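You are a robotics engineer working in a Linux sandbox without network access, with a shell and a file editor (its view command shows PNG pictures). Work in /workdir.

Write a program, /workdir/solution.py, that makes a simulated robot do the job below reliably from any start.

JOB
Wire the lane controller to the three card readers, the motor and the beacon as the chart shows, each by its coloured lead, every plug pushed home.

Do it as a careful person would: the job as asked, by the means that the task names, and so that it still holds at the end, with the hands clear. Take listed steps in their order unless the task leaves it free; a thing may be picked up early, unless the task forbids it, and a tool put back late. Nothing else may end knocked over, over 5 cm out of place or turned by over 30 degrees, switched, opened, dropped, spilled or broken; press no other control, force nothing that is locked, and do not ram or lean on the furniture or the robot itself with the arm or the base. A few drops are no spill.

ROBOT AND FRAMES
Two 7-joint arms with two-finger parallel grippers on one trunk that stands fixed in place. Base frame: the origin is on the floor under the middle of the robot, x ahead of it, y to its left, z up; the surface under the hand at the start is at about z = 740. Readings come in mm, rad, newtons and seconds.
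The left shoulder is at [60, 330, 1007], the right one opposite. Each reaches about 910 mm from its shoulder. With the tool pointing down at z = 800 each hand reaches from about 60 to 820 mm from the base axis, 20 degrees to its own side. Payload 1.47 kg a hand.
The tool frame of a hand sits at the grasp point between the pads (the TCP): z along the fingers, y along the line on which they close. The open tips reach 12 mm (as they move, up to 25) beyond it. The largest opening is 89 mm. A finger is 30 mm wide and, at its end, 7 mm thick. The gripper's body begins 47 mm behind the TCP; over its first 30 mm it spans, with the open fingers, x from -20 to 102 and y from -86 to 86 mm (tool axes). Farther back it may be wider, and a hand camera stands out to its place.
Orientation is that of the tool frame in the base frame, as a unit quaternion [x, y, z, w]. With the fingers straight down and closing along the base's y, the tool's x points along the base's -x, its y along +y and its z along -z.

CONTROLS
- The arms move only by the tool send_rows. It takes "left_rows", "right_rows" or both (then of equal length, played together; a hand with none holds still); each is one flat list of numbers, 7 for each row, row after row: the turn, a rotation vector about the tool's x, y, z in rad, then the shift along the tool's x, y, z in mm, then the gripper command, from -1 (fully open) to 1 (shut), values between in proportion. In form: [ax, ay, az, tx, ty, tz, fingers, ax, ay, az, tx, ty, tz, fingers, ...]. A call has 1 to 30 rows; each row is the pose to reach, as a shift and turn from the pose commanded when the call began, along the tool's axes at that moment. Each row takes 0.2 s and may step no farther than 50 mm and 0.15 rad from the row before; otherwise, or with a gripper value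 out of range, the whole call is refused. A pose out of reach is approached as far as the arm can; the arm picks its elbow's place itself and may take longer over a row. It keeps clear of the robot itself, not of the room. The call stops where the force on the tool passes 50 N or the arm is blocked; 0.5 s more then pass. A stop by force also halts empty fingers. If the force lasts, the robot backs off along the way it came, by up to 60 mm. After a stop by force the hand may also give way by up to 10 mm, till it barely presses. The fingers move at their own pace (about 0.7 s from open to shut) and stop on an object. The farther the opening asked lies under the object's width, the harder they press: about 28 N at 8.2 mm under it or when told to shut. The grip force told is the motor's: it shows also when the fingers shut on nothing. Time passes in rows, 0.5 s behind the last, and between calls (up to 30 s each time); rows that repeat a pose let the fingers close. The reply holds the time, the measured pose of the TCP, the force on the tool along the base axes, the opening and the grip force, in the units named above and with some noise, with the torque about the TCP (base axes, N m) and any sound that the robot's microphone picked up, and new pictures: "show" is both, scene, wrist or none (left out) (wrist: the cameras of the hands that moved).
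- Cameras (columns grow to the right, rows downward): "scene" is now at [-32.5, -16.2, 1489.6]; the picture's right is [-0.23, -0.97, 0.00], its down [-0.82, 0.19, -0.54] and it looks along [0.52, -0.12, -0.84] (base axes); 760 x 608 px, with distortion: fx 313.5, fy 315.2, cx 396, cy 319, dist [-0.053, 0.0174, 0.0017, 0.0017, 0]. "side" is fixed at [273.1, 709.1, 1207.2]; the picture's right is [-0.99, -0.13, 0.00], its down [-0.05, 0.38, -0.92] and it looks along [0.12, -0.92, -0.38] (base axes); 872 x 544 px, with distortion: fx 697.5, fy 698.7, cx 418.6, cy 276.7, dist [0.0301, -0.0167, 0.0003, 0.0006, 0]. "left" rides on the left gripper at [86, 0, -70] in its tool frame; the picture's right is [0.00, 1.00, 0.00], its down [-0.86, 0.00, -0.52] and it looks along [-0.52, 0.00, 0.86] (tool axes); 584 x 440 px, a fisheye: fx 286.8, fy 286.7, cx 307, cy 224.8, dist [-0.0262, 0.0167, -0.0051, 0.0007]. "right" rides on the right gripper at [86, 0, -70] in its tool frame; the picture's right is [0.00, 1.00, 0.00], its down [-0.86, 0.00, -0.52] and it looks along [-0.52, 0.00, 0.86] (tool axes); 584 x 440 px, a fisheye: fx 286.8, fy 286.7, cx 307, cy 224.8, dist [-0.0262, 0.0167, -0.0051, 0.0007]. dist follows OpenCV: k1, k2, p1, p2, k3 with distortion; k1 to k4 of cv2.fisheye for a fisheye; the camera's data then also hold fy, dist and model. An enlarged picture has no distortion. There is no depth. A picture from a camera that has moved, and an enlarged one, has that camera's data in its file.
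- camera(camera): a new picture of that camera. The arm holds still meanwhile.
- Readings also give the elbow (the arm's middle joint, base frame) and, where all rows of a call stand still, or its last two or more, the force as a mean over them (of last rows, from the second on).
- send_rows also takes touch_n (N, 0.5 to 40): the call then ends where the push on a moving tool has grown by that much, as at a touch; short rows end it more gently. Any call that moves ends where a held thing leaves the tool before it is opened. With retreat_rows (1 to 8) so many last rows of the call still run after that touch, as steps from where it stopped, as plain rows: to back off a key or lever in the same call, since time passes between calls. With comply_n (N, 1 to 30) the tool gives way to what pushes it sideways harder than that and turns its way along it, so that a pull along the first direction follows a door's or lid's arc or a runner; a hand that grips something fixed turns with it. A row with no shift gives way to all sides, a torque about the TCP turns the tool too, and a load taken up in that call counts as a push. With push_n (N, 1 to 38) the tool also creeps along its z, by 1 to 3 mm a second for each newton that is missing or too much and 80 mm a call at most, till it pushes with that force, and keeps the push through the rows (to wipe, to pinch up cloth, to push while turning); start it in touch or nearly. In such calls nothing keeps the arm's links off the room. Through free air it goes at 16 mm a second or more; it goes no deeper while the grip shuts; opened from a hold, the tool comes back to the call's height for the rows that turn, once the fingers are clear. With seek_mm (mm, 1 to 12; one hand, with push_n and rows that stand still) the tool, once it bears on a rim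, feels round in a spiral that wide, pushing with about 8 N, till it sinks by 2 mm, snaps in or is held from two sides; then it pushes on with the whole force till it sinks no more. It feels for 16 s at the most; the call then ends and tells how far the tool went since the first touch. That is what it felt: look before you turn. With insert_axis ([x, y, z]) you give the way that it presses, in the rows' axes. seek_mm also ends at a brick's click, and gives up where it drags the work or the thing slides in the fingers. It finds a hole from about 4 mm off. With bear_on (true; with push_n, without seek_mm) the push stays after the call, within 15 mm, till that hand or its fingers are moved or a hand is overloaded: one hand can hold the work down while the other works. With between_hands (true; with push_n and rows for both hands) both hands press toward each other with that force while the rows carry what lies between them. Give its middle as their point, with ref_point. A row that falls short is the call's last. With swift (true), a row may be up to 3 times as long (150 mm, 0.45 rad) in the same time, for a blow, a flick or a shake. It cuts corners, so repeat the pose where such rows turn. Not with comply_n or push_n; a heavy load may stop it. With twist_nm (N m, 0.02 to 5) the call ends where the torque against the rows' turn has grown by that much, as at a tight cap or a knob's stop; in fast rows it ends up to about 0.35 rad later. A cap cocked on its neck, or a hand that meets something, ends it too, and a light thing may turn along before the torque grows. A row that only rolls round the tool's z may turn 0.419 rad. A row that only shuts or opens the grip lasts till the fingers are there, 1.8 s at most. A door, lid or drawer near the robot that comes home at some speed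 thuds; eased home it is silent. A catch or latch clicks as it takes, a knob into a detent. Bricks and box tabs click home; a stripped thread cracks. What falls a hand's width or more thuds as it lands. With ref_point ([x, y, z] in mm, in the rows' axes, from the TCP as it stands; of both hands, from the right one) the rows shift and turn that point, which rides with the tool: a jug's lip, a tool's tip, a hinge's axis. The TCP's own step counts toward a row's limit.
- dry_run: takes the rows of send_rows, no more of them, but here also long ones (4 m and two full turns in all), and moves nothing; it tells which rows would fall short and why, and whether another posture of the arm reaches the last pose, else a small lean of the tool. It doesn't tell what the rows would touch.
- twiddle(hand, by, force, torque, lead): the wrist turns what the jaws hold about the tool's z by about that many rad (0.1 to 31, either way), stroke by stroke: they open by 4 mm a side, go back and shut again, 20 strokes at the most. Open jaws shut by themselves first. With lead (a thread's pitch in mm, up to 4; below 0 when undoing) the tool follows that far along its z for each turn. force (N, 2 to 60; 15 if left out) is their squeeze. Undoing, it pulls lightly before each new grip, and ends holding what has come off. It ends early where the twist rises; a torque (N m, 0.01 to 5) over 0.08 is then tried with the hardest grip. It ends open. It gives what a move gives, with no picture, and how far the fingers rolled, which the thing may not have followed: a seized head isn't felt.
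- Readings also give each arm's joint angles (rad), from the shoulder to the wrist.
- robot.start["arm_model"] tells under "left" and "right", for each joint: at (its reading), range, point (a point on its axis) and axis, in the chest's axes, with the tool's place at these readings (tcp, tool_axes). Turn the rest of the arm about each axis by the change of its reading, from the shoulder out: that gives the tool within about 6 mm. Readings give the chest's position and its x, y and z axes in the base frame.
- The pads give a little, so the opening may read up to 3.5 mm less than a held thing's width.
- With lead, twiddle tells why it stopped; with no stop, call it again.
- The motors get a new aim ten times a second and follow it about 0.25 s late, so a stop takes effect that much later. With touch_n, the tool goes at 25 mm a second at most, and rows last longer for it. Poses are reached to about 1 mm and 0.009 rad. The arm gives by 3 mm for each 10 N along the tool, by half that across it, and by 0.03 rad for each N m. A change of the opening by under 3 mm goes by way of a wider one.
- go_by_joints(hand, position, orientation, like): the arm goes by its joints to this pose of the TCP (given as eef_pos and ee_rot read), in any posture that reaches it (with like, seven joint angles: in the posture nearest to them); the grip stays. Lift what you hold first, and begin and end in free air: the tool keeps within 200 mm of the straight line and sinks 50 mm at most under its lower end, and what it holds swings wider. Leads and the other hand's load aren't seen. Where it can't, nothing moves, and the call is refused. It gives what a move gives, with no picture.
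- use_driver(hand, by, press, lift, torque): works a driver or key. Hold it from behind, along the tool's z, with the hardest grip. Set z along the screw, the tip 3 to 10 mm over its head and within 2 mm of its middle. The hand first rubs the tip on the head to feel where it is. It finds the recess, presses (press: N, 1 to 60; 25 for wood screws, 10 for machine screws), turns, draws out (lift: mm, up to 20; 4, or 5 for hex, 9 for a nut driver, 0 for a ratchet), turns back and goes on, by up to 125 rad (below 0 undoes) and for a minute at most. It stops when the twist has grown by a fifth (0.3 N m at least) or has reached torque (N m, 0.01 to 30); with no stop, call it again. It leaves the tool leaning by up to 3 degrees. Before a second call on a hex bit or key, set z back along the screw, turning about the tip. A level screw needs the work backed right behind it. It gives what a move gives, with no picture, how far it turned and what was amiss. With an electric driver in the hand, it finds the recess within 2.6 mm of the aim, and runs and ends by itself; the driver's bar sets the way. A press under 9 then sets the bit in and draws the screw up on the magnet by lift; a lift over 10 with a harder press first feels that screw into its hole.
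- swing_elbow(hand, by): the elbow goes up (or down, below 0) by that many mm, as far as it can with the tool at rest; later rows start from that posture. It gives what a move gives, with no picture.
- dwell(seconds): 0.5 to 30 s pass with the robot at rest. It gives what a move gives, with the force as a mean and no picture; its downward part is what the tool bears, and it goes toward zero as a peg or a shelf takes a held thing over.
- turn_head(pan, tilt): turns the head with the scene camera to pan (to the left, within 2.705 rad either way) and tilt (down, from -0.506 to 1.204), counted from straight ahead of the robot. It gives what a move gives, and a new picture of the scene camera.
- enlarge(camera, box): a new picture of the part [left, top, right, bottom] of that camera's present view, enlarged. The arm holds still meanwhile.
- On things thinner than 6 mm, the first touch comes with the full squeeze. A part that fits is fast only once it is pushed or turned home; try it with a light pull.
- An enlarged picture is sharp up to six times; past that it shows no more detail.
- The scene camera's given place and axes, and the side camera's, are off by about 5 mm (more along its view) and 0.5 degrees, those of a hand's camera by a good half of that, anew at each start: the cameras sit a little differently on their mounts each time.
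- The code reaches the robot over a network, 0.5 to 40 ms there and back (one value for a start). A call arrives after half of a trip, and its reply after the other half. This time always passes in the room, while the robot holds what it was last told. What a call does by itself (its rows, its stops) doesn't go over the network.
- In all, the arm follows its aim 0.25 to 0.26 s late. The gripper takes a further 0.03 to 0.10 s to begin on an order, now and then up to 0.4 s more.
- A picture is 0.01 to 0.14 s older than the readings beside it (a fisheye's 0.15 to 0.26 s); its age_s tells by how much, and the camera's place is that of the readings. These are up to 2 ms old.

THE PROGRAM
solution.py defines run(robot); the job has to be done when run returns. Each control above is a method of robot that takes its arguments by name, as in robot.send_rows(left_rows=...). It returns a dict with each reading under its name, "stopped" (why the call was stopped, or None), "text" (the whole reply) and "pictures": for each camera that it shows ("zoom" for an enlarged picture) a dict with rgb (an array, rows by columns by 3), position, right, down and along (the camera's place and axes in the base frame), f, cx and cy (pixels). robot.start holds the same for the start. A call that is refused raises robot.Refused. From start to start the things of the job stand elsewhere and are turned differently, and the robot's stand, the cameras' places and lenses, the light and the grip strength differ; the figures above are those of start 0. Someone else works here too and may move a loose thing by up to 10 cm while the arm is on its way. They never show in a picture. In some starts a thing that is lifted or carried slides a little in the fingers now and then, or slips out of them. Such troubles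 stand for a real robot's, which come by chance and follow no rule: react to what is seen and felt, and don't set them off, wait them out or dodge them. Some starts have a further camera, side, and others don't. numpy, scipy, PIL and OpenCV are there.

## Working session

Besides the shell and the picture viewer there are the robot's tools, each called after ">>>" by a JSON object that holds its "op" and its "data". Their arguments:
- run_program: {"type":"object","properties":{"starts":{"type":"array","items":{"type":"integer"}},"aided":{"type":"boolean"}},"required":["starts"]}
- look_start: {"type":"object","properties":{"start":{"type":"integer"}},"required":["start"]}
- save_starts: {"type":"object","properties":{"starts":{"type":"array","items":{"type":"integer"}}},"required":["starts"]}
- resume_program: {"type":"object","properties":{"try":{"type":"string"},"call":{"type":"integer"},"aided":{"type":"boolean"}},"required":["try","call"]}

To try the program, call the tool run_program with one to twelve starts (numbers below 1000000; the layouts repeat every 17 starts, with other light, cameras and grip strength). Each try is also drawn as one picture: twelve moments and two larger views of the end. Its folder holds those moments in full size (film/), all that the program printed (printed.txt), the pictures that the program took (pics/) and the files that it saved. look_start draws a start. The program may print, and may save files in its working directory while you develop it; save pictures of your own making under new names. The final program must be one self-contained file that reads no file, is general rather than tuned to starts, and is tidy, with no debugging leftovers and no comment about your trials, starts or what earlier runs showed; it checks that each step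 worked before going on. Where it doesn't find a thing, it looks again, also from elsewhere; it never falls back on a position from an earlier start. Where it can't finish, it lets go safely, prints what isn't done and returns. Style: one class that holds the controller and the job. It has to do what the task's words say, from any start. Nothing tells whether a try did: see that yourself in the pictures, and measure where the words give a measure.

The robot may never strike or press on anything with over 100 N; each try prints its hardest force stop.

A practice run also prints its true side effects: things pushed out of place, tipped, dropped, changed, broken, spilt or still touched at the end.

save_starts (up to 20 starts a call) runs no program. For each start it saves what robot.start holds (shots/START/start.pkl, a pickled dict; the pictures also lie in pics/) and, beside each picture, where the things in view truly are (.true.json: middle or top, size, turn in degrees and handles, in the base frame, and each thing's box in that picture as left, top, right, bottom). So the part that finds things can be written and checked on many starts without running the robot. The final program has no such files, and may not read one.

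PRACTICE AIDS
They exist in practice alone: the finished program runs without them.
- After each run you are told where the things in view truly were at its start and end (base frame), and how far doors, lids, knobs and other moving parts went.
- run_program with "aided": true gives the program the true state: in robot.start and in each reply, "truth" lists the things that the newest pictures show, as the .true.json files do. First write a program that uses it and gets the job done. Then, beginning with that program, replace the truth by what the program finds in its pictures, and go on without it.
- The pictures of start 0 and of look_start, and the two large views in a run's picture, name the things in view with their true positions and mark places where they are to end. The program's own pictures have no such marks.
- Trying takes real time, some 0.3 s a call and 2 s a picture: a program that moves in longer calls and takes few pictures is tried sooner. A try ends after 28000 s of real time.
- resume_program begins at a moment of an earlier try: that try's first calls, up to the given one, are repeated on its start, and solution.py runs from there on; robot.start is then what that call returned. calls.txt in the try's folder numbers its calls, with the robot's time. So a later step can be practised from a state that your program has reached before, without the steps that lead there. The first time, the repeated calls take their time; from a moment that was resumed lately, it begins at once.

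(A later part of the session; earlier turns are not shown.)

```bash
cd /workdir && cat build.sh && wc -l src/*.py && cat src/a_head.py src/b_motion.py
```

```text
#!/bin/bash
cd /workdir; cat src/[a-g]_*.py src/${1:-z_debug}.py > solution.py; python3 -c "import solution"
  170 src/a_head.py
  116 src/b_motion.py
  167 src/c_look.py
   49 src/d_chart.py
   81 src/e_plugs.py
  129 src/f_hands.py
   68 src/g_job.py
   36 src/z_debug.py
   12 src/z_exp.py
   16 src/z_test1.py
  844 total
"""Wires the lane controller to the readers, the motor and the beacon as the chart shows.

Lengths are in mm and angles in rad. A hand pose is [x, y, z, yaw, lean, roll]: at zero angles the
fingers point down and close along y; lean tips them toward the heading yaw, and roll turns the
hand about that heading. A plug pose is [x, y, z, yaw, pitch, roll] of the middle of its body.
"""
from itertools import combinations, product
from types import SimpleNamespace as Record

import cv2
import numpy as np
from scipy.optimize import least_squares, linear_sum_assignment
from scipy.spatial.transform import Rotation

HANDS = ("left", "right")
SIDE = {"left": 1, "right": -1}
UP = np.array([0.0, 0.0, 1.0])
TABLE = 740.0
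FULL_OPENING = 88.7
FINGER_LENGTH = 24.5
FINGER_HALF_WIDTH = 15.0

SOCKET_COUNT = 10
SOCKET_HEIGHT = 40.0
HOLES = {"flat": (13.4, 9.4), "round": (6.8, 6.8)}
PLUGS = {"flat": Record(body=(14.0, 8.0, 7.0), rounding=2.0, pin=(13.0, 6.0, 4.0)),
         "round": Record(body=(14.0, 7.0, 7.0), rounding=4.2, pin=(10.0, 2.7, 2.7))}
LYING = np.array([8, 8, 0, 0.3, 0, 0])
PROPPED = np.array([8, 8, 4, 0.3, 0.15, 0])
HUES = {"red": 358, "orange": 22, "yellow": 50, "green": 138, "blue": 222}


class Trouble(Exception):
    """A step didn't work out."""


def unit(vector):
    return vector / np.linalg.norm(vector, axis=-1, keepdims=True)


def wrap(angle):
    return (angle + np.pi) % (2 * np.pi) - np.pi


def heading(yaw):
    return np.array([np.cos(yaw), np.sin(yaw), 0.0])


def tool_axes(pose):
    """The tool's axes, as columns, at a hand pose."""
    yaw, lean, roll = pose[3:]
    return Rotation.from_euler("ZXY", [yaw, roll + np.pi, lean]).as_matrix()


def gripper_outline(opening):
    """Points on the outside of a gripper and its camera, in the tool's axes."""
    half = opening / 2
    profile = np.array([[15, half + 7, 24.5], [15, half + 8, 17], [15, half + 14, 15], [15, half + 17, -15],
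                        [10, half + 51, -42], [28, 52, -47], [40, 42, -150]])
    side = np.vstack([np.linspace(one, other, 6) for one, other in zip(profile, profile[1:])])
    camera = list(product((72, 90, 108), (-15, 15), (-66,)))
    return np.vstack([side * [x, y, 1] for x, y in product((-1, 1), repeat=2)] + [camera])


def plug_axes(pose):
    """A plug's axes, as columns: toward its pin, to its left and up."""
    return Rotation.from_euler("ZYX", pose[3:]).as_matrix()


def plug_parts(kind):
    """The corners of a plug's body, strain relief and pin, in its own axes."""
    shape = PLUGS[kind]
    signs = np.array(list(product((-1, 1), repeat=3)))
    bulges = unit(np.array(list(product((0, 1), repeat=3))[1:]))
    body = np.vstack([signs * (shape.body - shape.rounding * (1 - bulge)) for bulge in bulges])
    ring = np.array([[0, np.cos(angle), np.sin(angle)] for angle in np.arange(8) * np.pi / 4])
    relief = np.vstack([ring * 4.0 - [shape.body[0], 0, 0], ring * 2.6 - [shape.body[0] + 10, 0, 0]])
    pin = np.array(list(product((shape.body[0], shape.body[0] + shape.pin[0]), (-1, 1), (-1, 1)))) * [1, *shape.pin[1:]]
    return body, relief, pin


def inside(corners, pixels, blur):
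    """How far each pixel is inside the convex outline of some corners, from 0 to 1."""
    outline = corners[cv2.convexHull(corners.astype(np.float32), returnPoints=False)[:, 0]]
    normals = unit((np.roll(outline, -1, axis=0) - outline)[:, ::-1] * [1, -1] + 1e-12)
    beyond = (pixels @ normals.T - (outline * normals).sum(axis=1)).max(axis=1)
    return 0.5 - 0.5 * np.tanh(beyond / blur)


def project(view, points):
    """Where points of the base frame lie in an enlarged picture."""
    local = (points - view.place) @ view.axes
    return view.centre + view.f * local[..., :2] / np.maximum(local[..., 2:], 1e-3)


def drop(view, points, height):
    """Moves points along their lines of sight to a height."""
    rays = points - view.place
    return view.place + rays * (height - view.place[2]) / rays[..., 2:]


def sheet(middle, right, down, width, height, grain):
    """A plane grid round a point; its frame takes [column, row, 1] to the base frame."""
    corner = middle - right * width / 2 - down * height / 2
    return Record(frame=np.column_stack([right * grain, down * grain, corner]), grain=grain,
                  size=(int(width / grain), int(height / grain)))


def on_sheet(grid, cells):
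    """The points of the base frame at some columns and rows of a grid."""
    return cells @ grid.frame[:, :2].T + grid.frame[:, 2]


def flatten(view, image, grid):
    """An image of that view as it falls on a plane grid."""
    lens = np.array([[view.f, 0, view.centre[0]], [0, view.f, view.centre[1]], [0, 0, 1]])
    warp = lens @ view.axes.T @ (grid.frame - np.outer(view.place, [0, 0, 1]))
    return cv2.warpPerspective(image, warp, grid.size, flags=cv2.WARP_INVERSE_MAP | cv2.INTER_LINEAR)


def blobs(mask, least=5, most=np.inf):
    """Yields the columns and rows of each connected part of a mask, unless it meets the border."""
    count, labels, stats, _ = cv2.connectedComponentsWithStats(mask.astype(np.uint8))
    for label in range(1, count):
        left, top, width, height, area = stats[label]
        if least < area < most and 0 < left < mask.shape[1] - width and 0 < top < mask.shape[0] - height:
            rows, columns = np.nonzero(labels[top:top + height, left:left + width] == label)
            yield np.column_stack([columns + left, rows + top])


def colours(rgb):
    """For each lead's colour, how surely each pixel shows it, from 0 to 1.

    Glare pales a colour and turns orange to yellow, so pale yellow in the midst of orange counts as orange.
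    """
    some = rgb[::4, ::4].reshape(-1, 3)
    ground = np.median(some[some.sum(axis=1) >= np.median(some.sum(axis=1))], axis=0)
    hue, saturation, value = cv2.split(cv2.cvtColor((rgb / ground).astype(np.float32), cv2.COLOR_RGB2HSV))
    glare = rgb.max(axis=2) > 248
    strength = (np.clip((saturation - np.where(glare, 0.12, 0.22)) / 0.2, 0, 1)
                * np.clip((saturation * value - 0.06) / 0.08, 0, 1)).astype(np.float32)
    gaps = np.abs((np.arange(361) - np.reshape(list(HUES.values()), (-1, 1)) + 180) % 360 - 180)
    nearest = np.where(gaps.min(axis=0) < 35, gaps.argmin(axis=0), -1)[hue.astype(int)]
    shares = {colour: strength * (nearest == index) for index, colour in enumerate(HUES)}
    amid_orange = cv2.blur((shares["orange"] - shares["yellow"]) * saturation ** 4, (41, 41)) > 0
    paled = shares["yellow"] * (glare & amid_orange & (saturation < 0.5))
    return {**shares, "orange": shares["orange"] + paled, "yellow": shares["yellow"] - paled}


def lettering(grey):
    """The light lettering that stands free in a picture, in a standard size."""
    grey = cv2.normalize(grey, None, 0, 255, cv2.NORM_MINMAX, cv2.CV_8U)
    level, _ = cv2.threshold(grey, 0, 255, cv2.THRESH_OTSU)
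    letters = list(blobs(grey > level, 25))
    if not letters:
        return np.zeros((24, 120), np.float32)
    tallest = max(np.ptp(letter[:, 1]) for letter in letters)
    left, top, width, height = cv2.boundingRect(
        np.vstack([letter for letter in letters if np.ptp(letter[:, 1]) > 0.6 * tallest]).astype(np.int32))
    word = cv2.resize(grey[top:top + height, left:left + width].astype(np.float32), (120, 24))
    return cv2.GaussianBlur(word, (0, 0), 1.5)


def alike(word, other):
    """How like two letterings are, up to 1; their ends, where a number stands, count for half."""
    if not (word.any() and other.any()):
        return 0.0
    return np.mean([cv2.matchTemplate(word[:, first:], other[:, first:], cv2.TM_CCOEFF_NORMED) for first in (0, 98)])


class Wirer:
    """Controls the robot and does the job."""

    def __init__(self, robot):
        self.robot = robot
        self.reading = robot.start
        self.opening = dict.fromkeys(HANDS, FULL_OPENING)
        self.lenses = dict(robot.start["pictures"])
        self.mounts = {camera: np.zeros(6) for camera in ("scene", *HANDS)}
        self.shoulders = {hand: np.add(robot.start["chest position"], robot.start["arm_model"][hand]["point"][0])
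                          for hand in HANDS}
        self.eyes = {}
        for hand in HANDS:
            place, axes = self.tool(hand)
            lens = self.lenses[hand]
            self.eyes[hand] = ((lens["position"] - place) @ axes, axes.T @ self.axes_of(lens))
        self.parked = set()
        self.parts = {kind: plug_parts(kind) for kind in PLUGS}
        self.sockets = []
        self.wiring = {}
        self.held = None
        self.row_yaw = 0.0

    # ---- Moving

    def call(self, control, **arguments):
        """Uses a control of the robot and keeps its readings."""
        reply = getattr(self.robot, control)(**arguments)
        self.reading = {**self.reading, **reply}
        return reply

    def tool(self, hand):
        """The measured place and axes of a tool."""
        return (np.array(self.reading[f"{hand}_eef_pos"], float),
                Rotation.from_quat(self.reading[f"{hand}_ee_rot"]).as_matrix())

    def bearing(self, hand, place):
        """The heading from a shoulder to a place; the wrist turns half a turn either way from it."""
        way = place[:2] - self.shoulders[hand][:2]
        return np.arctan2(way[1], way[0])

    def unwound(self, hand, pose):
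        """The same pose with its yaw within the wrist's range."""
        pose = np.array(pose, float)
        bearing = self.bearing(hand, pose)
        pose[3] = bearing + wrap(pose[3] - bearing)
        return pose

    def pose(self, hand):
        """The measured pose of a hand."""
        place, axes = self.tool(hand)
        yaw, roll, lean = Rotation.from_matrix(axes * [1, -1, -1]).as_euler("ZXY")
        return self.unwound(hand, [*place, yaw, -lean, roll])

    def reaches(self, hand, pose):
        """Whether a pose is well within the reach of an arm and the range of its wrist."""
        along = tool_axes(pose)[:, 2]
        way = pose[:3] - 247 * along - self.shoulders[hand]
        stretch = np.hypot(way @ along, np.linalg.norm(np.cross(way, along)) - 76)
        return 170 < stretch < 632 and abs(wrap(pose[3] - self.bearing(hand, pose))) < 2.85

    def rows(self, hand, poses):
        """The rows that lead from the measured pose through some poses."""
        place, axes = self.tool(hand)
        fingers = 1 - 2 * self.opening[hand] / FULL_OPENING
        rows = [[*Rotation.from_matrix(axes.T @ tool_axes(pose)).as_rotvec(), *((pose[:3] - place) @ axes), fingers]
                for pose in poses]
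        return {f"{hand}_rows": np.ravel(rows).tolist()}

    def move(self, hand, *goals, step=35.0, turn=0.12, rest=2, **options):
        """Moves a hand along straight lines through some poses. False if it was stopped."""
        self.parked.discard(hand)
        path = [self.pose(hand)]
        for goal in goals:
            change = self.unwound(hand, goal) - path[-1]
            count = int(max(np.linalg.norm(change[:3]) / step, np.abs(change[3:]).sum() / turn)) + 1
            path.extend(path[-1] + np.outer(np.arange(1, count + 1) / count, change))
        path = path[1:] + path[-1:] * rest
        for part in np.array_split(path, -(-len(path) // 22)):
            if self.call("send_rows", **self.rows(hand, part), **options)["stopped"]:
                return False
        return True

    def reach(self, hand, *goals, **options):
        """Moves a hand through some poses and makes sure that it got there."""
        distance = np.linalg.norm(self.pose(hand)[:3] - goals[-1][:3])
        if not self.move(hand, *goals, **options):
            raise Trouble(f"the {hand} hand was stopped: {self.reading['stopped']}")
        if np.linalg.norm(self.pose(hand)[:3] - goals[-1][:3]) > 5 + 0.02 * distance:
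            raise Trouble(f"the {hand} hand fell short")

    def set_fingers(self, hand, opening):
        self.opening[hand] = opening
        self.move(hand, self.pose(hand), rest=3)

    def park(self, hand):
        """Takes an empty hand up and to its own side, out of the scene camera's view of the table."""
        if hand in self.parked:
            return
        pose = np.array([300, SIDE[hand] * 500, TABLE + 280, 0, 0, 0])
        posture = [-0.15, -0.7, -0.35, 2.45, -0.23, 1.35, -0.38]
        here = self.pose(hand)
        if here[2] < TABLE + 200:
            above = np.array([*here[:2], max(here[2], TABLE + 120), *here[3:]])
            self.move(hand, above, pose, step=45, turn=0.14, rest=0)
        if np.abs(np.subtract(self.reading[f"{hand}_joint angles"], posture)).max() > 0.7:
            self.call("go_by_joints", hand=hand, position=pose[:3].tolist(), like=posture,
                      orientation=Rotation.from_matrix(tool_axes(pose)).as_quat().tolist())
        self.parked.add(hand)

    def approach(self, hand, pose):
        """Brings an empty hand down to a pose above the table, with the other one out of the way."""
        self.park(HANDS[1 - HANDS.index(hand)])
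        above = np.array([*pose[:2], max(pose[2], TABLE + 130), *pose[3:]])
        self.reach(hand, *([above, pose] if hand in self.parked else [pose]), step=45, turn=0.14, rest=3)
```

```bash
cd /workdir && cat src/c_look.py src/d_chart.py
```

```text
    # ---- Looking

    @staticmethod
    def axes_of(picture):
        return Rotation.from_matrix(np.transpose([picture[name] for name in ("right", "down", "along")])).as_matrix()

    def view_of(self, camera, picture, mount=None):
        """An enlarged picture with its camera's data, corrected for the way that camera is mounted."""
        mount = self.mounts[camera] if mount is None else mount
        axes = self.axes_of(picture)
        return Record(camera=camera, picture=picture, rgb=picture["rgb"], f=picture["f"],
                      centre=np.array([picture["cx"], picture["cy"]]) - 0.5,
                      place=picture["position"] + axes @ mount[:3],
                      axes=axes @ Rotation.from_rotvec(mount[3:]).as_matrix())

    def look(self, camera, points):
        """Takes an enlarged picture that just holds some points."""
        lens = self.lenses[camera]
        if camera in HANDS:
            place, axes = self.tool(camera)
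            place, axes = place + axes @ self.eyes[camera][0], axes @ self.eyes[camera][1]
        else:
            place, axes = lens["position"], self.axes_of(lens)
        local = (np.reshape(points, (-1, 3)) - place) @ axes
        off_axis = np.arccos(unit(local)[:, 2:])
        radius = off_axis if lens.get("model") == "fisheye" else np.tan(off_axis)
        radius = radius * (1 + lens.get("dist", [0])[0] * radius ** 2)
        pixels = [lens["cx"], lens["cy"]] + lens["f"] * radius * unit(local[:, :2] + 1e-9)
        size = np.array(lens["rgb"].shape[1::-1])
        low = np.clip(pixels.min(axis=0), 0, size - 40)
        high = np.clip(pixels.max(axis=0), low + 40, size)
        reply = self.call("enlarge", camera=camera, box=[int(edge) for edge in (*low, *high)])
        return self.view_of(camera, reply["pictures"]["zoom"])

    def turn_head(self, target):
        way = target - self.lenses["scene"]["position"]
        reply = self.call("turn_head", pan=float(np.arctan2(way[1], way[0])),
                          tilt=float(np.arctan2(-way[2], np.hypot(way[0], way[1]))))
        self.lenses["scene"] = reply["pictures"]["scene"]

    @property
    def row_axes(self):
        """The ways into the sockets, along their row to the left, and up, as rows."""
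        return np.array([heading(self.row_yaw), heading(self.row_yaw + np.pi / 2), UP])

    def around(self, point, depths, sides, heights):
        """The corners of a block, given in the axes of the socket row from a point."""
        return point + np.array(list(product(depths, sides, heights))) @ self.row_axes

    # ---- Sockets

    def front(self, view, middle, width, height, grain):
        """The upright plane through a point as seen from the front: its grid and its grey values."""
        grid = sheet(middle, -self.row_axes[1], -UP, width, height, grain)
        return grid, flatten(view, view.rgb.mean(axis=2, dtype=np.float32), grid)

    def find_holes(self, view, middle, width, height):
        """The solid dark spots of a socket's size on an even, light ground near an upright plane."""
        grid, grey = self.front(view, middle, width, height, 0.4)
        grey = cv2.GaussianBlur(grey, (0, 0), 1.0)
        ground = cv2.morphologyEx(grey.astype(np.uint8), cv2.MORPH_CLOSE, np.ones((45, 45), np.uint8))
        spots = []
        for share in (0.7, 0.62, 0.54, 0.46, 0.38):
            for blob in blobs(grey < share * ground, 70, 1700):
                extent = (np.ptp(blob, axis=0) + 1) * grid.grain
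                misfit, kind = min((np.abs(np.log(extent / size)).max(), kind) for kind, size in HOLES.items())
                low, high = np.maximum(blob.min(axis=0) - 9, 0), blob.max(axis=0) + 10
                patch = grey[low[1]:high[1], low[0]:high[0]]
                rim = np.concatenate([patch[0], patch[-1], patch[:, 0], patch[:, -1]])
                dark = np.percentile(grey[blob[:, 1], blob[:, 0]], 30)
                if (misfit < 0.35 and dark < min(0.65 * np.median(rim), 0.8 * np.percentile(rim, 10))
                        and len(blob) > 0.95 * cv2.contourArea(cv2.convexHull(blob))):
                    spots.append((misfit, kind, on_sheet(grid, blob.mean(axis=0))))
        holes = []
        for _, kind, place in sorted(spots, key=lambda spot: spot[0]):
            if all(np.linalg.norm(place - hole.place) > 6 for hole in holes):
                holes.append(Record(kind=kind, place=place, view=view, pixel=project(view, place)))
        return holes

    def line_up(self, holes):
        """Groups the holes that stand in one line into sockets, from left to right."""
        places = np.array([drop(hole.view, hole.place, TABLE + SOCKET_HEIGHT) for hole in holes])
        best = []
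        for one, other in combinations(places, 2):
            if abs(one[1] - other[1]) < 100 + abs(one[0] - other[0]):
                continue
            members = np.flatnonzero(np.abs((places - one) @ np.cross(unit(other - one), UP)) < 5)
            sockets = []
            for index in sorted(members, key=lambda member: -places[member, 1]):
                if not sockets or np.linalg.norm(sockets[-1].place - places[index]) > 30:
                    sockets.append(Record(kind=holes[index].kind, place=places[index], sightings=[], wired=False))
                sockets[-1].sightings.append(holes[index])
            best = max(best, sockets, key=len)
        return best

    def find_sockets(self):
        """Finds the row of sockets with the scene camera; looks closer and wider if some are missing."""
        holes = []
        for depths, sides, span in (([650], [350, -70, -490], 250),
                                    ([550, 750], [560, 280, 0, -280, -560], 170),
                                    ([400, 620, 840], [700, 420, 140, -140, -420, -700], 170)):
            for depth, side in product(depths, sides):
                middle = np.array([depth, side, TABLE + SOCKET_HEIGHT])
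                if len(depths) > 1:
                    self.turn_head(middle)
                view = self.look("scene", self.around(middle, [-140, 140], [-span, span], [0]))
                holes += self.find_holes(view, middle, 2.6 * span, 440)
            self.sockets = self.line_up(holes)
            if len(self.sockets) == SOCKET_COUNT:
                self.fit_row()
                return
        raise Trouble(f"{len(self.sockets)} sockets were found instead of {SOCKET_COUNT}")

    def fit_row(self):
        places = np.array([socket.place for socket in self.sockets])
        self.row_yaw = -np.arctan(np.polyfit(places[:, 1], places[:, 0], 1)[0])
        self.row_middle = places.mean(axis=0)

    def sight_sockets(self, hand, aim, yaw, lean, slope, distance):
        """Looks at the sockets round a point with a hand's camera, from a given direction."""
        pose = np.array([0, 0, 0, self.row_yaw + yaw, lean, 0])
        sight = heading(pose[3]) * np.sin(slope) - UP * np.cos(slope)
        pose[:3] = aim - distance * sight - tool_axes(pose) @ self.eyes[hand][0]
        if not self.reaches(hand, pose):
            return
        self.approach(hand, pose)
        view = self.look(hand, self.around(aim, [0], [-125, 125], [-30, 35]))
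        for hole in self.find_holes(view, aim, 360, 80):
            for socket in self.sockets:
                miss = self.row_axes @ (hole.place - socket.place)
                if hole.kind == socket.kind and abs(miss[1]) < 20 and abs(miss[2]) < 22:
                    socket.sightings.append(hole)

    def adjust(self):
        """Fits the cameras' mounts and the sockets, in a nearly straight row, to all sightings together."""
        cameras = list(self.mounts)
        doubt = np.ravel([[5, 5, 8, 0.009, 0.009, 0.009]] + [[2.5, 2.5, 4, 0.005, 0.005, 0.005]] * 2)
        sightings = [(index, hole) for index, socket in enumerate(self.sockets) for hole in socket.sightings]
        views = {id(hole.view): hole.view for _, hole in sightings}
        rough = np.ravel([socket.place for socket in self.sockets])

        def misses(values):
            mounts, places = dict(zip(cameras, values[:18].reshape(3, 6))), values[18:].reshape(-1, 3)
            moved = {key: self.view_of(view.camera, view.picture, mounts[view.camera]) for key, view in views.items()}
            pixels = [project(moved[id(hole.view)], places[index]) - hole.pixel for index, hole in sightings]
            kinks = np.diff(np.diff(places[:, ::2], axis=0) / np.diff(places[:, 1:2], axis=0), axis=0)
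            return np.concatenate([np.ravel(pixels) / 0.4, values[:18] / doubt, np.ravel(kinks) / 0.01])

        fit = least_squares(misses, np.concatenate([np.zeros(18), rough]), loss="soft_l1", f_scale=2.0, x_scale="jac")
        self.mounts = dict(zip(cameras, fit.x[:18].reshape(3, 6)))
        for socket, place in zip(self.sockets, fit.x[18:].reshape(-1, 3)):
            socket.place = place
        self.fit_row()
        return fit

    def measure_sockets(self):
        """Measures the sockets with both hands' cameras, which calibrates all three cameras as well."""
        for hand in HANDS:
            row = [socket.place for socket in self.sockets[::SIDE[hand]]]
            outer, inner = (row[0] + row[2]) / 2, row[4]
            for aim, yaw, lean, slope, distance in ((outer, 0.3, 0.55, 0.62, 230), (outer, -0.45, 0.85, 0.85, 235),
                                                    (inner, -0.75, 0.5, 0.58, 200), (inner, -0.1, 0.85, 0.8, 230),
                                                    (inner, 0.35, 0.5, 0.55, 190)):
                self.sight_sockets(hand, aim, SIDE[hand] * yaw, lean, slope, distance)
            self.park(hand)
        return self.adjust()

    # ---- The chart

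    def labels_of(self, socket):
        """The lettering on the plate above a socket, from each picture that shows the socket."""
        views = [self.view_of(hole.view.camera, hole.view.picture) for hole in socket.sightings]
        return [lettering(-self.front(view, socket.place + 19 * UP, 54, 17, 0.25)[1]) for view in views]

    def chart_ends(self, view):
        """For each colour, the lettering at the two ends of its line on the chart."""
        lines = {}
        for colour, share in colours(view.rgb).items():
            line = max(blobs(share > 0.5), key=lambda blob: np.ptp(blob[:, 0]), default=None)
            if line is None or np.ptp(line[:, 0]) < 80:
                return {}
            across = line[:, 0]
            lines[colour] = [line[across < across.min() + 5].mean(axis=0), line[across > across.max() - 5].mean(axis=0)]
        order = sorted(lines, key=lambda colour: lines[colour][0][1])
        warp, _ = cv2.findHomography(np.reshape([lines[colour] for colour in order], (-1, 2)),
                                     np.array([[x, 30.0 + 60 * row] for row in range(len(order)) for x in (110, 350)]))
        chart = cv2.warpPerspective(view.rgb.min(axis=2), warp, (510, 60 * len(order)))
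        return {colour: [lettering(row[:, :104]), lettering(row[:, 356:])]
                for colour, row in zip(order, np.split(chart, len(order)))}

    def match_chart(self, view):
        """The two sockets of each lead, by the likeness of the chart's lettering to that on their plates."""
        ends = self.chart_ends(view)
        if not ends:
            return None
        labels = [self.labels_of(socket) for socket in self.sockets]
        likeness = np.array([[max(alike(word, label) for label in seen) for seen in labels]
                             for pair in ends.values() for word in pair])
        rows, chosen = linear_sum_assignment(-likeness)
        pairs = {colour: [self.sockets[index] for index in pair] for colour, pair in zip(ends, chosen.reshape(-1, 2))}
        self.likeness = likeness
        if likeness[rows, chosen].mean() > 0.55 and all(one.kind == other.kind for one, other in pairs.values()):
            return pairs
        return None

    def read_chart(self):
        """Reads the chart behind the sockets; looks wider, and with the head turned to it, if that fails."""
        for shift, span in ((0, 280), (0, 380), (180, 330), (-180, 330)):
            middle = self.around(self.row_middle, [190], [shift], [170])[0]
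            if span > 300:
                self.turn_head(middle)
            pairs = self.match_chart(self.look("scene", self.around(middle, [-60, 60], [-span, span], [-140, 140])))
            if pairs:
                return pairs
        raise Trouble("the chart couldn't be read")
```

```bash
cd /workdir && cat src/e_plugs.py src/f_hands.py src/g_job.py src/z_debug.py
```

```text
    # ---- Plugs

    def outline(self, view, kind, pose, pixels, blur):
        """How much of the coloured part of a plug at a pose each of some pixels shows."""
        axes = plug_axes(pose)
        body, relief, pin = (inside(project(view, pose[:3] + part @ axes.T), pixels, blur) for part in self.parts[kind])
        pin_in_front = (view.place - pose[:3]) @ axes[:, 0] > PLUGS[kind].body[0]
        return np.maximum(body, relief) * (1 - pin * pin_in_front)

    @staticmethod
    def shares(view, colour):
        """How much each pixel of a view shows a lead's colour, another lead's, and anything at all."""
        if not hasattr(view, "colours"):
            view.colours = colours(view.rgb)
            view.leads = sum(view.colours.values())
        return cv2.merge([view.colours[colour], view.leads - view.colours[colour], np.ones_like(view.leads)])

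    def patch(self, view, colour, place, grain):
        """The pixels round a place, and how much they show a lead's colour and that of other leads."""
        sight = unit(place - view.place)
        across = unit(np.cross(sight, view.axes[:, 1]))
        fine = sheet(place, across, np.cross(sight, across), 60, 60, grain / 3)
        shares = cv2.blur(flatten(view, self.shares(view, colour), fine), (3, 3))[1::3, 1::3].reshape(-1, 3)
        points = on_sheet(fine, np.indices(fine.size).T[1::3, 1::3].reshape(-1, 2))
        own, other, seen = shares.T
        return Record(view=view, points=points, pixels=project(view, points), own=own, other=other,
                      known=(seen > 0.99) & (other < 0.15), scale=view.f / ((place - view.place) @ view.axes[:, 2]))

    def fit_plug(self, views, colour, guess, doubt, grains=(1.5, 0.6)):
        """Fits a plug's outline to pictures, from a guess with a doubt for each of its six values."""
        kind, pose, free = self.wiring[colour][0].kind, np.array(guess, float), np.flatnonzero(doubt)

        def drawn(patch, blur, part=slice(None)):
            return self.outline(patch.view, kind, pose, patch.pixels[part], blur * patch.scale)

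        def misses(changes, patches, grain):
            pose[free] = guess[free] + changes * doubt[free]
            return np.concatenate([changes * 0.5] + [drawn(patch, 0.8 * grain, patch.near) - patch.own[patch.near]
                                                     for patch in patches])

        changes = np.zeros(len(free))
        for grain in grains:
            patches = [self.patch(view, colour, pose[:3], grain) for view in views]
            for patch in patches:
                patch.near = patch.known & (drawn(patch, 3 * grain) > 0.05)
            changes = least_squares(misses, changes, args=(patches, grain), ftol=1e-3, max_nfev=15).x
            pose[free] = guess[free] + changes * doubt[free]
        fits, hidden = [], []
        for patch in patches:
            model, near = drawn(patch, 0.8 * grain), patch.known & (drawn(patch, 3) > 0.1)
            fits.append(np.minimum(model, patch.own)[near].sum() / (np.maximum(model, patch.own)[near].sum() + 1e-6))
            hidden.append(model @ patch.other / model.sum())
        return Record(colour=colour, kind=kind, pose=pose, fit=min(fits), hidden=max(hidden))

    def find_plugs(self, view, colour, grid):
        """The plugs of a colour that lie on a level grid in front of the sockets, the clearest first."""
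        own, other, _ = (image.astype(np.uint8) for image in cv2.split(flatten(view, self.shares(view, colour), grid) + 0.6))
        disc = cv2.getStructuringElement(cv2.MORPH_ELLIPSE, (int(9 / grid.grain) | 1,) * 2)
        thickness = cv2.distanceTransform(own | cv2.morphologyEx(own, cv2.MORPH_CLOSE, disc) & other, cv2.DIST_L2, 5)
        kind, plugs = self.wiring[colour][0].kind, []
        for _ in range(8):
            _, most, _, peak = cv2.minMaxLoc(thickness)
            if most * grid.grain < 5:
                break
            core = np.argwhere(thickness > most - 1.5 / grid.grain)[:, ::-1]
            cell = core[np.linalg.norm(core - peak, axis=1) * grid.grain < 16].mean(axis=0)
            cv2.circle(thickness, np.round(cell).astype(int), int(13 / grid.grain), 0, -1)
            place = on_sheet(grid, cell)
            if self.depth(place) > 0:
                continue
            patch = self.patch(view, colour, place, 1.5)
            worth = (patch.own - 0.5) * patch.known
            guesses = [np.array([*place, yaw, 0, 0]) for yaw in np.arange(16) * np.pi / 8]
            best = max(guesses, key=lambda pose: self.outline(view, kind, pose, patch.pixels, patch.scale) @ worth)
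            rough = max((self.fit_plug([view], colour, best + [0, 0, 0, turn, 0, 0], LYING, (1.5,))
                         for turn in (0, np.pi)), key=lambda plug: plug.fit)
            plug = self.fit_plug([view], colour, rough.pose, LYING, (0.9,))
            if plug.fit > 0.6 and all(np.linalg.norm(plug.pose[:3] - known.pose[:3]) > 11 for known in plugs):
                plugs.append(plug)
        return sorted(plugs, key=lambda plug: -plug.fit)

    # ---- Handling plugs

    def depth(self, points):
        """How far points lie beyond the sockets' faces; below zero in front of them."""
        return (points - self.row_middle) @ self.row_axes[0]

    def clears_boxes(self, pose, opening):
        """Whether a gripper at a pose keeps off the boxes, the things on their tops and the wired plugs."""
        points = pose[:3] + gripper_outline(opening) @ tool_axes(pose).T
        depth, height = self.depth(points), points[:, 2] - TABLE
        blocked = (depth > -3) & (height < 73) | (depth > 8) & (height < 108)
        for socket in self.sockets:
            if socket.wired:
                blocked |= (depth > -48) & (height < 50) & (np.abs((points - socket.place) @ self.row_axes[1]) < 11)
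        return not blocked.any()

    @staticmethod
    def hold_for(lean, raised=0.0):
        """A grip on a plug's body, with the fingertips just off the table and just behind its front."""
        ahead = FINGER_HALF_WIDTH * np.cos(lean) + FINGER_LENGTH * np.sin(lean) - 11.5
        below = FINGER_LENGTH * np.cos(lean) + FINGER_HALF_WIDTH * np.sin(lean) - 5.2 + raised
        return Record(lean=lean, offset=np.array([ahead, 0, -below]) @ tool_axes([0, 0, 0, 0, lean, 0]))

    @staticmethod
    def hand_at(plug_pose, hold):
        """The pose of a hand that has a plug at some pose."""
        pose = np.array([0, 0, 0, plug_pose[3], hold.lean - plug_pose[4], plug_pose[5]])
        pose[:3] = plug_pose[:3] - tool_axes(pose) @ hold.offset
        return pose

    def plug_in(self, hand, hold):
        """The pose of the plug in a hand."""
        pose = self.pose(hand)
        return np.array([*(pose[:3] + tool_axes(pose) @ hold.offset), pose[3], hold.lean - pose[4], pose[5]])

    def hold_on(self, hand, plug_pose):
        """The grip that a hand has on a plug at some pose, which the pads keep in their middle."""
        pose = self.pose(hand)
        return Record(lean=pose[4] + plug_pose[4], offset=(plug_pose[:3] - pose[:3]) @ tool_axes(pose) * [1, 0, 1])

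    def seat(self, socket, back=0.0, up=0.0):
        """The pose of a plug that is home in a socket, or so far back and up from there."""
        place = self.around(socket.place, [-PLUGS[socket.kind].body[0] - back], [0], [up])[0]
        return np.array([*place, self.row_yaw, 0, 0])

    def crowding(self, view, plug):
        """The area of leads that lies where the fingers would come down beside a plug."""
        patch = self.patch(view, plug.colour, plug.pose[:3], 1.0)
        foreign = patch.own * (self.outline(view, plug.kind, plug.pose, patch.pixels, patch.scale) < 0.02) + patch.other
        along, across, _ = ((drop(view, patch.points, TABLE + 4) - plug.pose[:3]) @ plug_axes(plug.pose)).T
        return float(((foreign > 0.5) & (-20 < along) & (along < 13) & (5 < abs(across)) & (abs(across) < 21)).sum())

    def inspect(self, hand, plug, hold):
        """Measures a lying plug with a hand's camera, from behind and from the front."""
        views = []
        for back, span in ((105, 70), (0, 40)):
            grip = self.hand_at(plug.pose, hold)
            vantage = grip + [*(-back * heading(grip[3])[:2]), 62, 0, 0, 0]
            self.approach(hand, vantage)
            views.append(self.look(hand, self.around(plug.pose[:3], [-span, span], [-span, span], [0])))
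            if back:
                grid = sheet(plug.pose[:3], *self.row_axes[:2], 2 * span, 2 * span, 0.7)
                seen = [other for other in self.find_plugs(views[0], plug.colour, grid)
                        if np.linalg.norm(other.pose[:3] - plug.pose[:3]) < 20]
                if not seen:
                    raise Trouble(f"a {plug.colour} plug is no longer where it was seen")
                plug = seen[0]
        plug = self.fit_plug(views, plug.colour, plug.pose, PROPPED)
        plug.crowding = max(self.crowding(view, plug) for view in views)
        return plug

    def pick(self, hand, plug, lean):
        """Takes a lying plug by its body."""
        self.opening[hand] = 25
        plug = self.inspect(hand, plug, self.hold_for(lean))
        self.note('inspected', plug)
        if abs(plug.pose[2] - TABLE - 7) < 1.5:
            plug.pose[[2, 4]] = TABLE + 7, 0
        grip = self.hand_at(plug.pose, self.hold_for(lean, 3.2 * (plug.crowding > 10)))
        self.reach(hand, grip + [0, 0, 22, 0, 0, 0], rest=1)
        self.reach(hand, grip, step=4, touch_n=4)
        self.move(hand, grip)
        self.held = Record(hand=hand, colour=plug.colour, kind=plug.kind, hold=self.hold_on(hand, plug.pose))
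        self.set_fingers(hand, 0)
        self.note('gripped', self.see_held())

    def see_held(self):
        held = self.held
        guess = self.plug_in(held.hand, held.hold)
        view = self.look(held.hand, self.around(guess[:3], [-30, 30], [-30, 30], [0]))
        one = self.fit_plug([view], held.colour, guess, PROPPED)
        two = self.fit_plug([view], held.colour, guess, PROPPED * [1, 1, 0, 1, 1, 1])
        for p in one, two:
            p.pose[:3] = (p.pose[:3] - guess[:3]) @ plug_axes(guess)
            p.pose[3:] -= guess[3:]
        return one, two

    def carry(self, plug_pose):
        """Lifts the held plug over the wired ones and brings it down to a pose, without tugging its lead."""
        hand, hold = self.held.hand, self.held.hold
        start, end = self.plug_in(hand, hold), np.array(plug_pose)
        start[2:], end[2] = (TABLE + 68, start[3], 0, 0), TABLE + 68
        way = [start, *(pose - [*(max(self.depth(pose[:3]) + 60, 0) * self.row_axes[0]), 0, 0, 0] for pose in (start, end)),
               end, plug_pose]
        self.reach(hand, *(self.hand_at(pose, hold) for pose in way), step=12, turn=0.1, touch_n=5)

    def insert(self, socket):
        """Pushes the held plug home."""
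        hand, pin = self.held.hand, PLUGS[socket.kind].pin[0]
        self.carry(self.seat(socket, pin + 17))
        self.note('carried', self.see_held())
        ready = self.hand_at(self.seat(socket, pin + 2.5), self.held.hold)
        self.reach(hand, ready, step=4, touch_n=5)
        self.move(hand, ready)
        self.note('ready', self.plug_in(hand, self.held.hold) - self.seat(socket))
        reply = self.call("send_rows", **self.rows(hand, [self.pose(hand)] * 30), push_n=15, seek_mm=4,
                          insert_axis=(self.row_axes[0] @ self.tool(hand)[1]).tolist())
        self.note('pushed', self.plug_in(hand, self.held.hold) - self.seat(socket), text=True)
        if "snap" not in reply["text"]:
            raise Trouble("no snap")
        socket.wired = True
        self.let_go(hand)

    def let_go(self, hand):
        """Opens a hand a little and draws it up and off the boxes."""
        self.held = None
        self.set_fingers(hand, 25)
        self.move(hand, self.pose(hand) + [*(-6 * self.row_axes[0, :2]), 35, 0, 0, 0], step=12, rest=0)

    # ---- The job

    def survey(self):
        """Finds the loose plugs with the scene camera."""
        for hand in HANDS:
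            self.park(hand)
        plugs, middle = [], np.array([*self.row_middle[:2], TABLE + 7])
        for side in (230, -230):
            view = self.look("scene", self.around(middle, [-360, 30], [side - 280, side + 280], [0]))
            grid = sheet(self.around(middle, [-190], [side], [0])[0], *self.row_axes[:2], 440, 700, 1.0)
            for colour, sockets in self.wiring.items():
                for plug in [] if all(socket.wired for socket in sockets) else self.find_plugs(view, colour, grid):
                    plug.crowding = self.crowding(view, plug)
                    plugs.append(plug)
        distinct = []
        for plug in sorted(plugs, key=lambda plug: -plug.fit):
            mates = [other for other in distinct if other.colour == plug.colour]
            if (len(mates) < sum(not socket.wired for socket in self.wiring[plug.colour])
                    and all(np.linalg.norm(plug.pose[:3] - mate.pose[:3]) > 11 for mate in mates)):
                distinct.append(plug)
        return distinct

    def ways(self, plug, plugs):
        """Yields the ways to wire a plug at once, each with its cost."""
        sockets = self.wiring[plug.colour]
        mate = next((other for other in plugs if other.colour == plug.colour and other is not plug), None)
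        for socket, hand, lean in product(sockets, HANDS, (0.26, 0.42)):
            hold = self.hold_for(lean)
            grip = self.hand_at(plug.pose, hold)
            if socket.wired or not (self.clears_boxes(grip, 25) and self.reaches(hand, grip)
                                    and self.reaches(hand, self.hand_at(self.seat(socket), hold))):
                continue
            cost = -self.depth(plug.pose[:3]) + 2 * plug.crowding + 2000 * plug.hidden + 300 * lean
            cost -= 0.05 * SIDE[hand] * socket.place[1]
            if mate:
                other = sockets[sockets[0] is socket]
                plug_side = (plug.pose[:3] - mate.pose[:3]) @ plug_axes(plug.pose)[:, 1]
                cost += 150 * (plug_side * (socket.place - other.place) @ self.row_axes[1] < 0)
            else:
                cost -= 300
            yield Record(cost=cost, plug=plug, socket=socket, hand=hand, lean=lean)

    def prepare(self):
        for hand in HANDS:
            self.park(hand)
        self.turn_head(np.array([620, -60, TABLE + 30]))
        self.find_sockets()
        self.turn_head(self.row_middle - 100 * self.row_axes[0])
        self.measure_sockets()
        self.wiring = self.read_chart()

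    def work(self):
        self.prepare()
        for _ in range(13):
            plugs = self.survey()
            self.note('survey', plugs)
            way = min((way for plug in plugs for way in self.ways(plug, plugs)), key=lambda way: way.cost, default=None)
            if way is None:
                break
            self.note('way', way)
            try:
                self.pick(way.hand, way.plug, way.lean)
                self.insert(way.socket)
            except Trouble as trouble:
                print(trouble)
                self.let_go(way.hand)


import pickle
np.set_printoptions(precision=2,suppress=True,linewidth=220)
def _fmt(w,x):
    if isinstance(x,(list,tuple)): return ''.join('\n      '+_fmt(w,y) for y in x)
    if hasattr(x,'fit'): return '%s %s fit %.2f hid %.2f cr %s'%(x.colour,np.round(x.pose*[1,1,1,57.3,57.3,57.3],1),x.fit,x.hidden,getattr(x,'crowding',''))
    if hasattr(x,'socket'): return '%s -> socket %s %s lean %.2f cost %.0f'%(_fmt(w,x.plug),x.socket and [id(s) for s in w.sockets].index(id(x.socket)),x.hand,x.lean,x.cost)
    if isinstance(x,np.ndarray) and x.shape==(6,): return str(np.round(x*[1,1,1,57.3,57.3,57.3],1))
    return str(x)
def note(w,tag,x=None,text=False):
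    r=w.reading; h=next((h for h in HANDS if h not in w.parked),'left')
    print('#%d t%.0f'%(w.n,r['time']),tag,_fmt(w,x),'' if tag in('survey','way') else '| w %s F %s'%(r[h+'_width'],r[h+'_force']))
    if w.held and tag in('gripped','carried') and 'truth' in r:
        g=w.plug_in(w.held.hand,w.held.hold)
        T=[t for t in r['truth'] if t['name']==w.held.colour+' plug']
        if T:
            t=min(T,key=lambda t:np.linalg.norm(t['centre']-g[:3])); print('      TRUE',(t['centre']-g[:3])@plug_axes(g),t.get('tilt'),t.get('foot_top_z'))
    if text: print(*('      '+l+'\n' for l in r['text'].split('\n') if l and 'joints allow' not in l and not l.startswith(('left_','right_','chest','head','time'))),end='')
    if tag=='survey':
        d=dict(w.__dict__); d['robot']=None
        d['sockets'],d['wiring']=pickle.loads(pickle.dumps((w.sockets,w.wiring)))
        for s in d['sockets']: s.sightings=[]
        d['reading']={k:v for k,v in r.items() if k!='pictures'}
        pickle.dump(d,open('state_%03d.pkl'%w.n,'wb'))
_call=Wirer.call
def call(w,control,**a):
    w.n=getattr(w,'n',0)+1
    r=_call(w,control,**a)
    heard=[l for l in r['text'].split('\n') if l.startswith('heard')]
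    if r['stopped'] or heard: print('   #%d'%w.n,control,r['stopped'],heard,{h:(r[h+'_force'],r[h+'_width']) for h in HANDS if h+'_rows' in a})
    return r
Wirer.note=note; Wirer.call=call; Wirer.n=0
def run(robot):
    w=Wirer(robot)
    w.work()
    print('wired',[int(s.wired) for s in w.sockets])
    print('.\n'*30)
```

```bash
cd /workdir && sed -i 's/if abs(plug.pose\[2\] - TABLE - 7) < 1.5:/if plug.pose[2] < TABLE + 10:/' src/f_hands.py && ./build.sh z_debug && cat dev/off.py dev/log.sh dev/sheet.py && ls runs
```

```text
import sys,json,pickle,glob,numpy as np,cv2
sys.path.insert(0,'/workdir')
from PIL import Image
import solution as S
np.set_printoptions(precision=2,suppress=True,linewidth=200)
def pic(png):
    p=json.load(open(png[:-4]+'.json')); p['rgb']=np.array(Image.open(png).convert('RGB')); p['position']=np.array(p['position']); return p
class Fake:
    def __init__(s,n): s.start=pickle.load(open(f'/workdir/shots/{n if n<37 else n%17}/start.pkl','rb'))
def wirer(n=0): return S.Wirer(Fake(n))
def state(run):
    w=S.Wirer.__new__(S.Wirer); w.__dict__=pickle.load(open(run+'/state.pkl','rb')); return w
def truth(n):
    T=json.load(open(f'/workdir/shots/{n%17}/pics/000_scene.true.json'))['things']
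    o=[]
    for t in T:
        if 'plug' in t['name']:
            y=np.radians(t['yaw']+90); o.append((t['name'].split()[0],np.array(t['centre'])-1.5*S.heading(y),y))
    return o
def st(run,k=None):
    f=sorted(glob.glob(f'/workdir/runs/{run}/state_*.pkl'))[0] if k is None else f'/workdir/runs/{run}/state_{k:03d}.pkl'
    w=S.Wirer.__new__(S.Wirer); w.__dict__=pickle.load(open(f,'rb')); w.parts={k:S.plug_parts(k) for k in S.PLUGS}; w.run_=run; return w
def vw(w,cam,k): return w.view_of(cam,pic(f'/workdir/runs/{w.run_}/pics/{k:03d}_zoom.png'))
def overlay(w,v,kind,pose,size=420,span=34,mask=None):
    c=S.project(v,pose[:3]); r=span*v.f/((pose[:3]-v.place)@v.axes[:,2]); s=size/2/r
    M=np.array([[s,0,size/2-s*c[0]],[0,s,size/2-s*c[1]]])
    src=v.rgb if mask is None else np.dstack([(S.colours(v.rgb)[mask]*200).astype(np.uint8)]*3)
    im=cv2.warpAffine(src,M,(size,size),flags=cv2.INTER_CUBIC)
    for part in w.parts[kind]:
        P=S.project(v,pose[:3]+part@S.plug_axes(pose).T)@M[:,:2].T+M[:,2]
        cv2.polylines(im,[cv2.convexHull((P*16).astype(np.int32))],True,(255,0,255),1,cv2.LINE_AA,4)
    return im
def save(rows): 
    W=max(sum(i.shape[1] for i in r) for r in rows)
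    Image.fromarray(np.vstack([np.pad(np.hstack(r),((0,0),(0,W-sum(i.shape[1] for i in r)),(0,0))) for r in rows])).save('/workdir/v/t.png')
#!/bin/bash
# print a run's log without the survey lists
awk '/survey/{s=1;next} /^ *#|^[a-zA-Z]/{s=0} !s' runs/$1/printed.txt | grep -v '^\.*$' | cut -c1-${2:-260}
import sys,glob
from PIL import Image, ImageDraw
def sheet(fs,out='v/t.png',cols=4,w=500):
    rows=(len(fs)+cols-1)//cols
    W=Image.new('RGB',(cols*w,rows*w))
    for k,f in enumerate(fs):
        im=Image.open(f).convert('RGB'); s=w/max(im.size); im=im.resize((int(im.size[0]*s),int(im.size[1]*s)),Image.LANCZOS)
        ImageDraw.Draw(im).text((3,3),f.split('/')[-1],fill=(255,0,255))
        W.paste(im,((k%cols)*w,(k//cols)*w))
    W.save(out)
if __name__=='__main__':
    import os
    sheet(sys.argv[3:],cols=int(sys.argv[1]),w=int(sys.argv[2]),out=os.environ.get('OUT','v/t.png'))
002_start0
003_start0
004_start0
005_start0
006_start0
008_start1
008_start2
009_start3
009_start4
009_start5
009_start6
010_start3
011_start3
```

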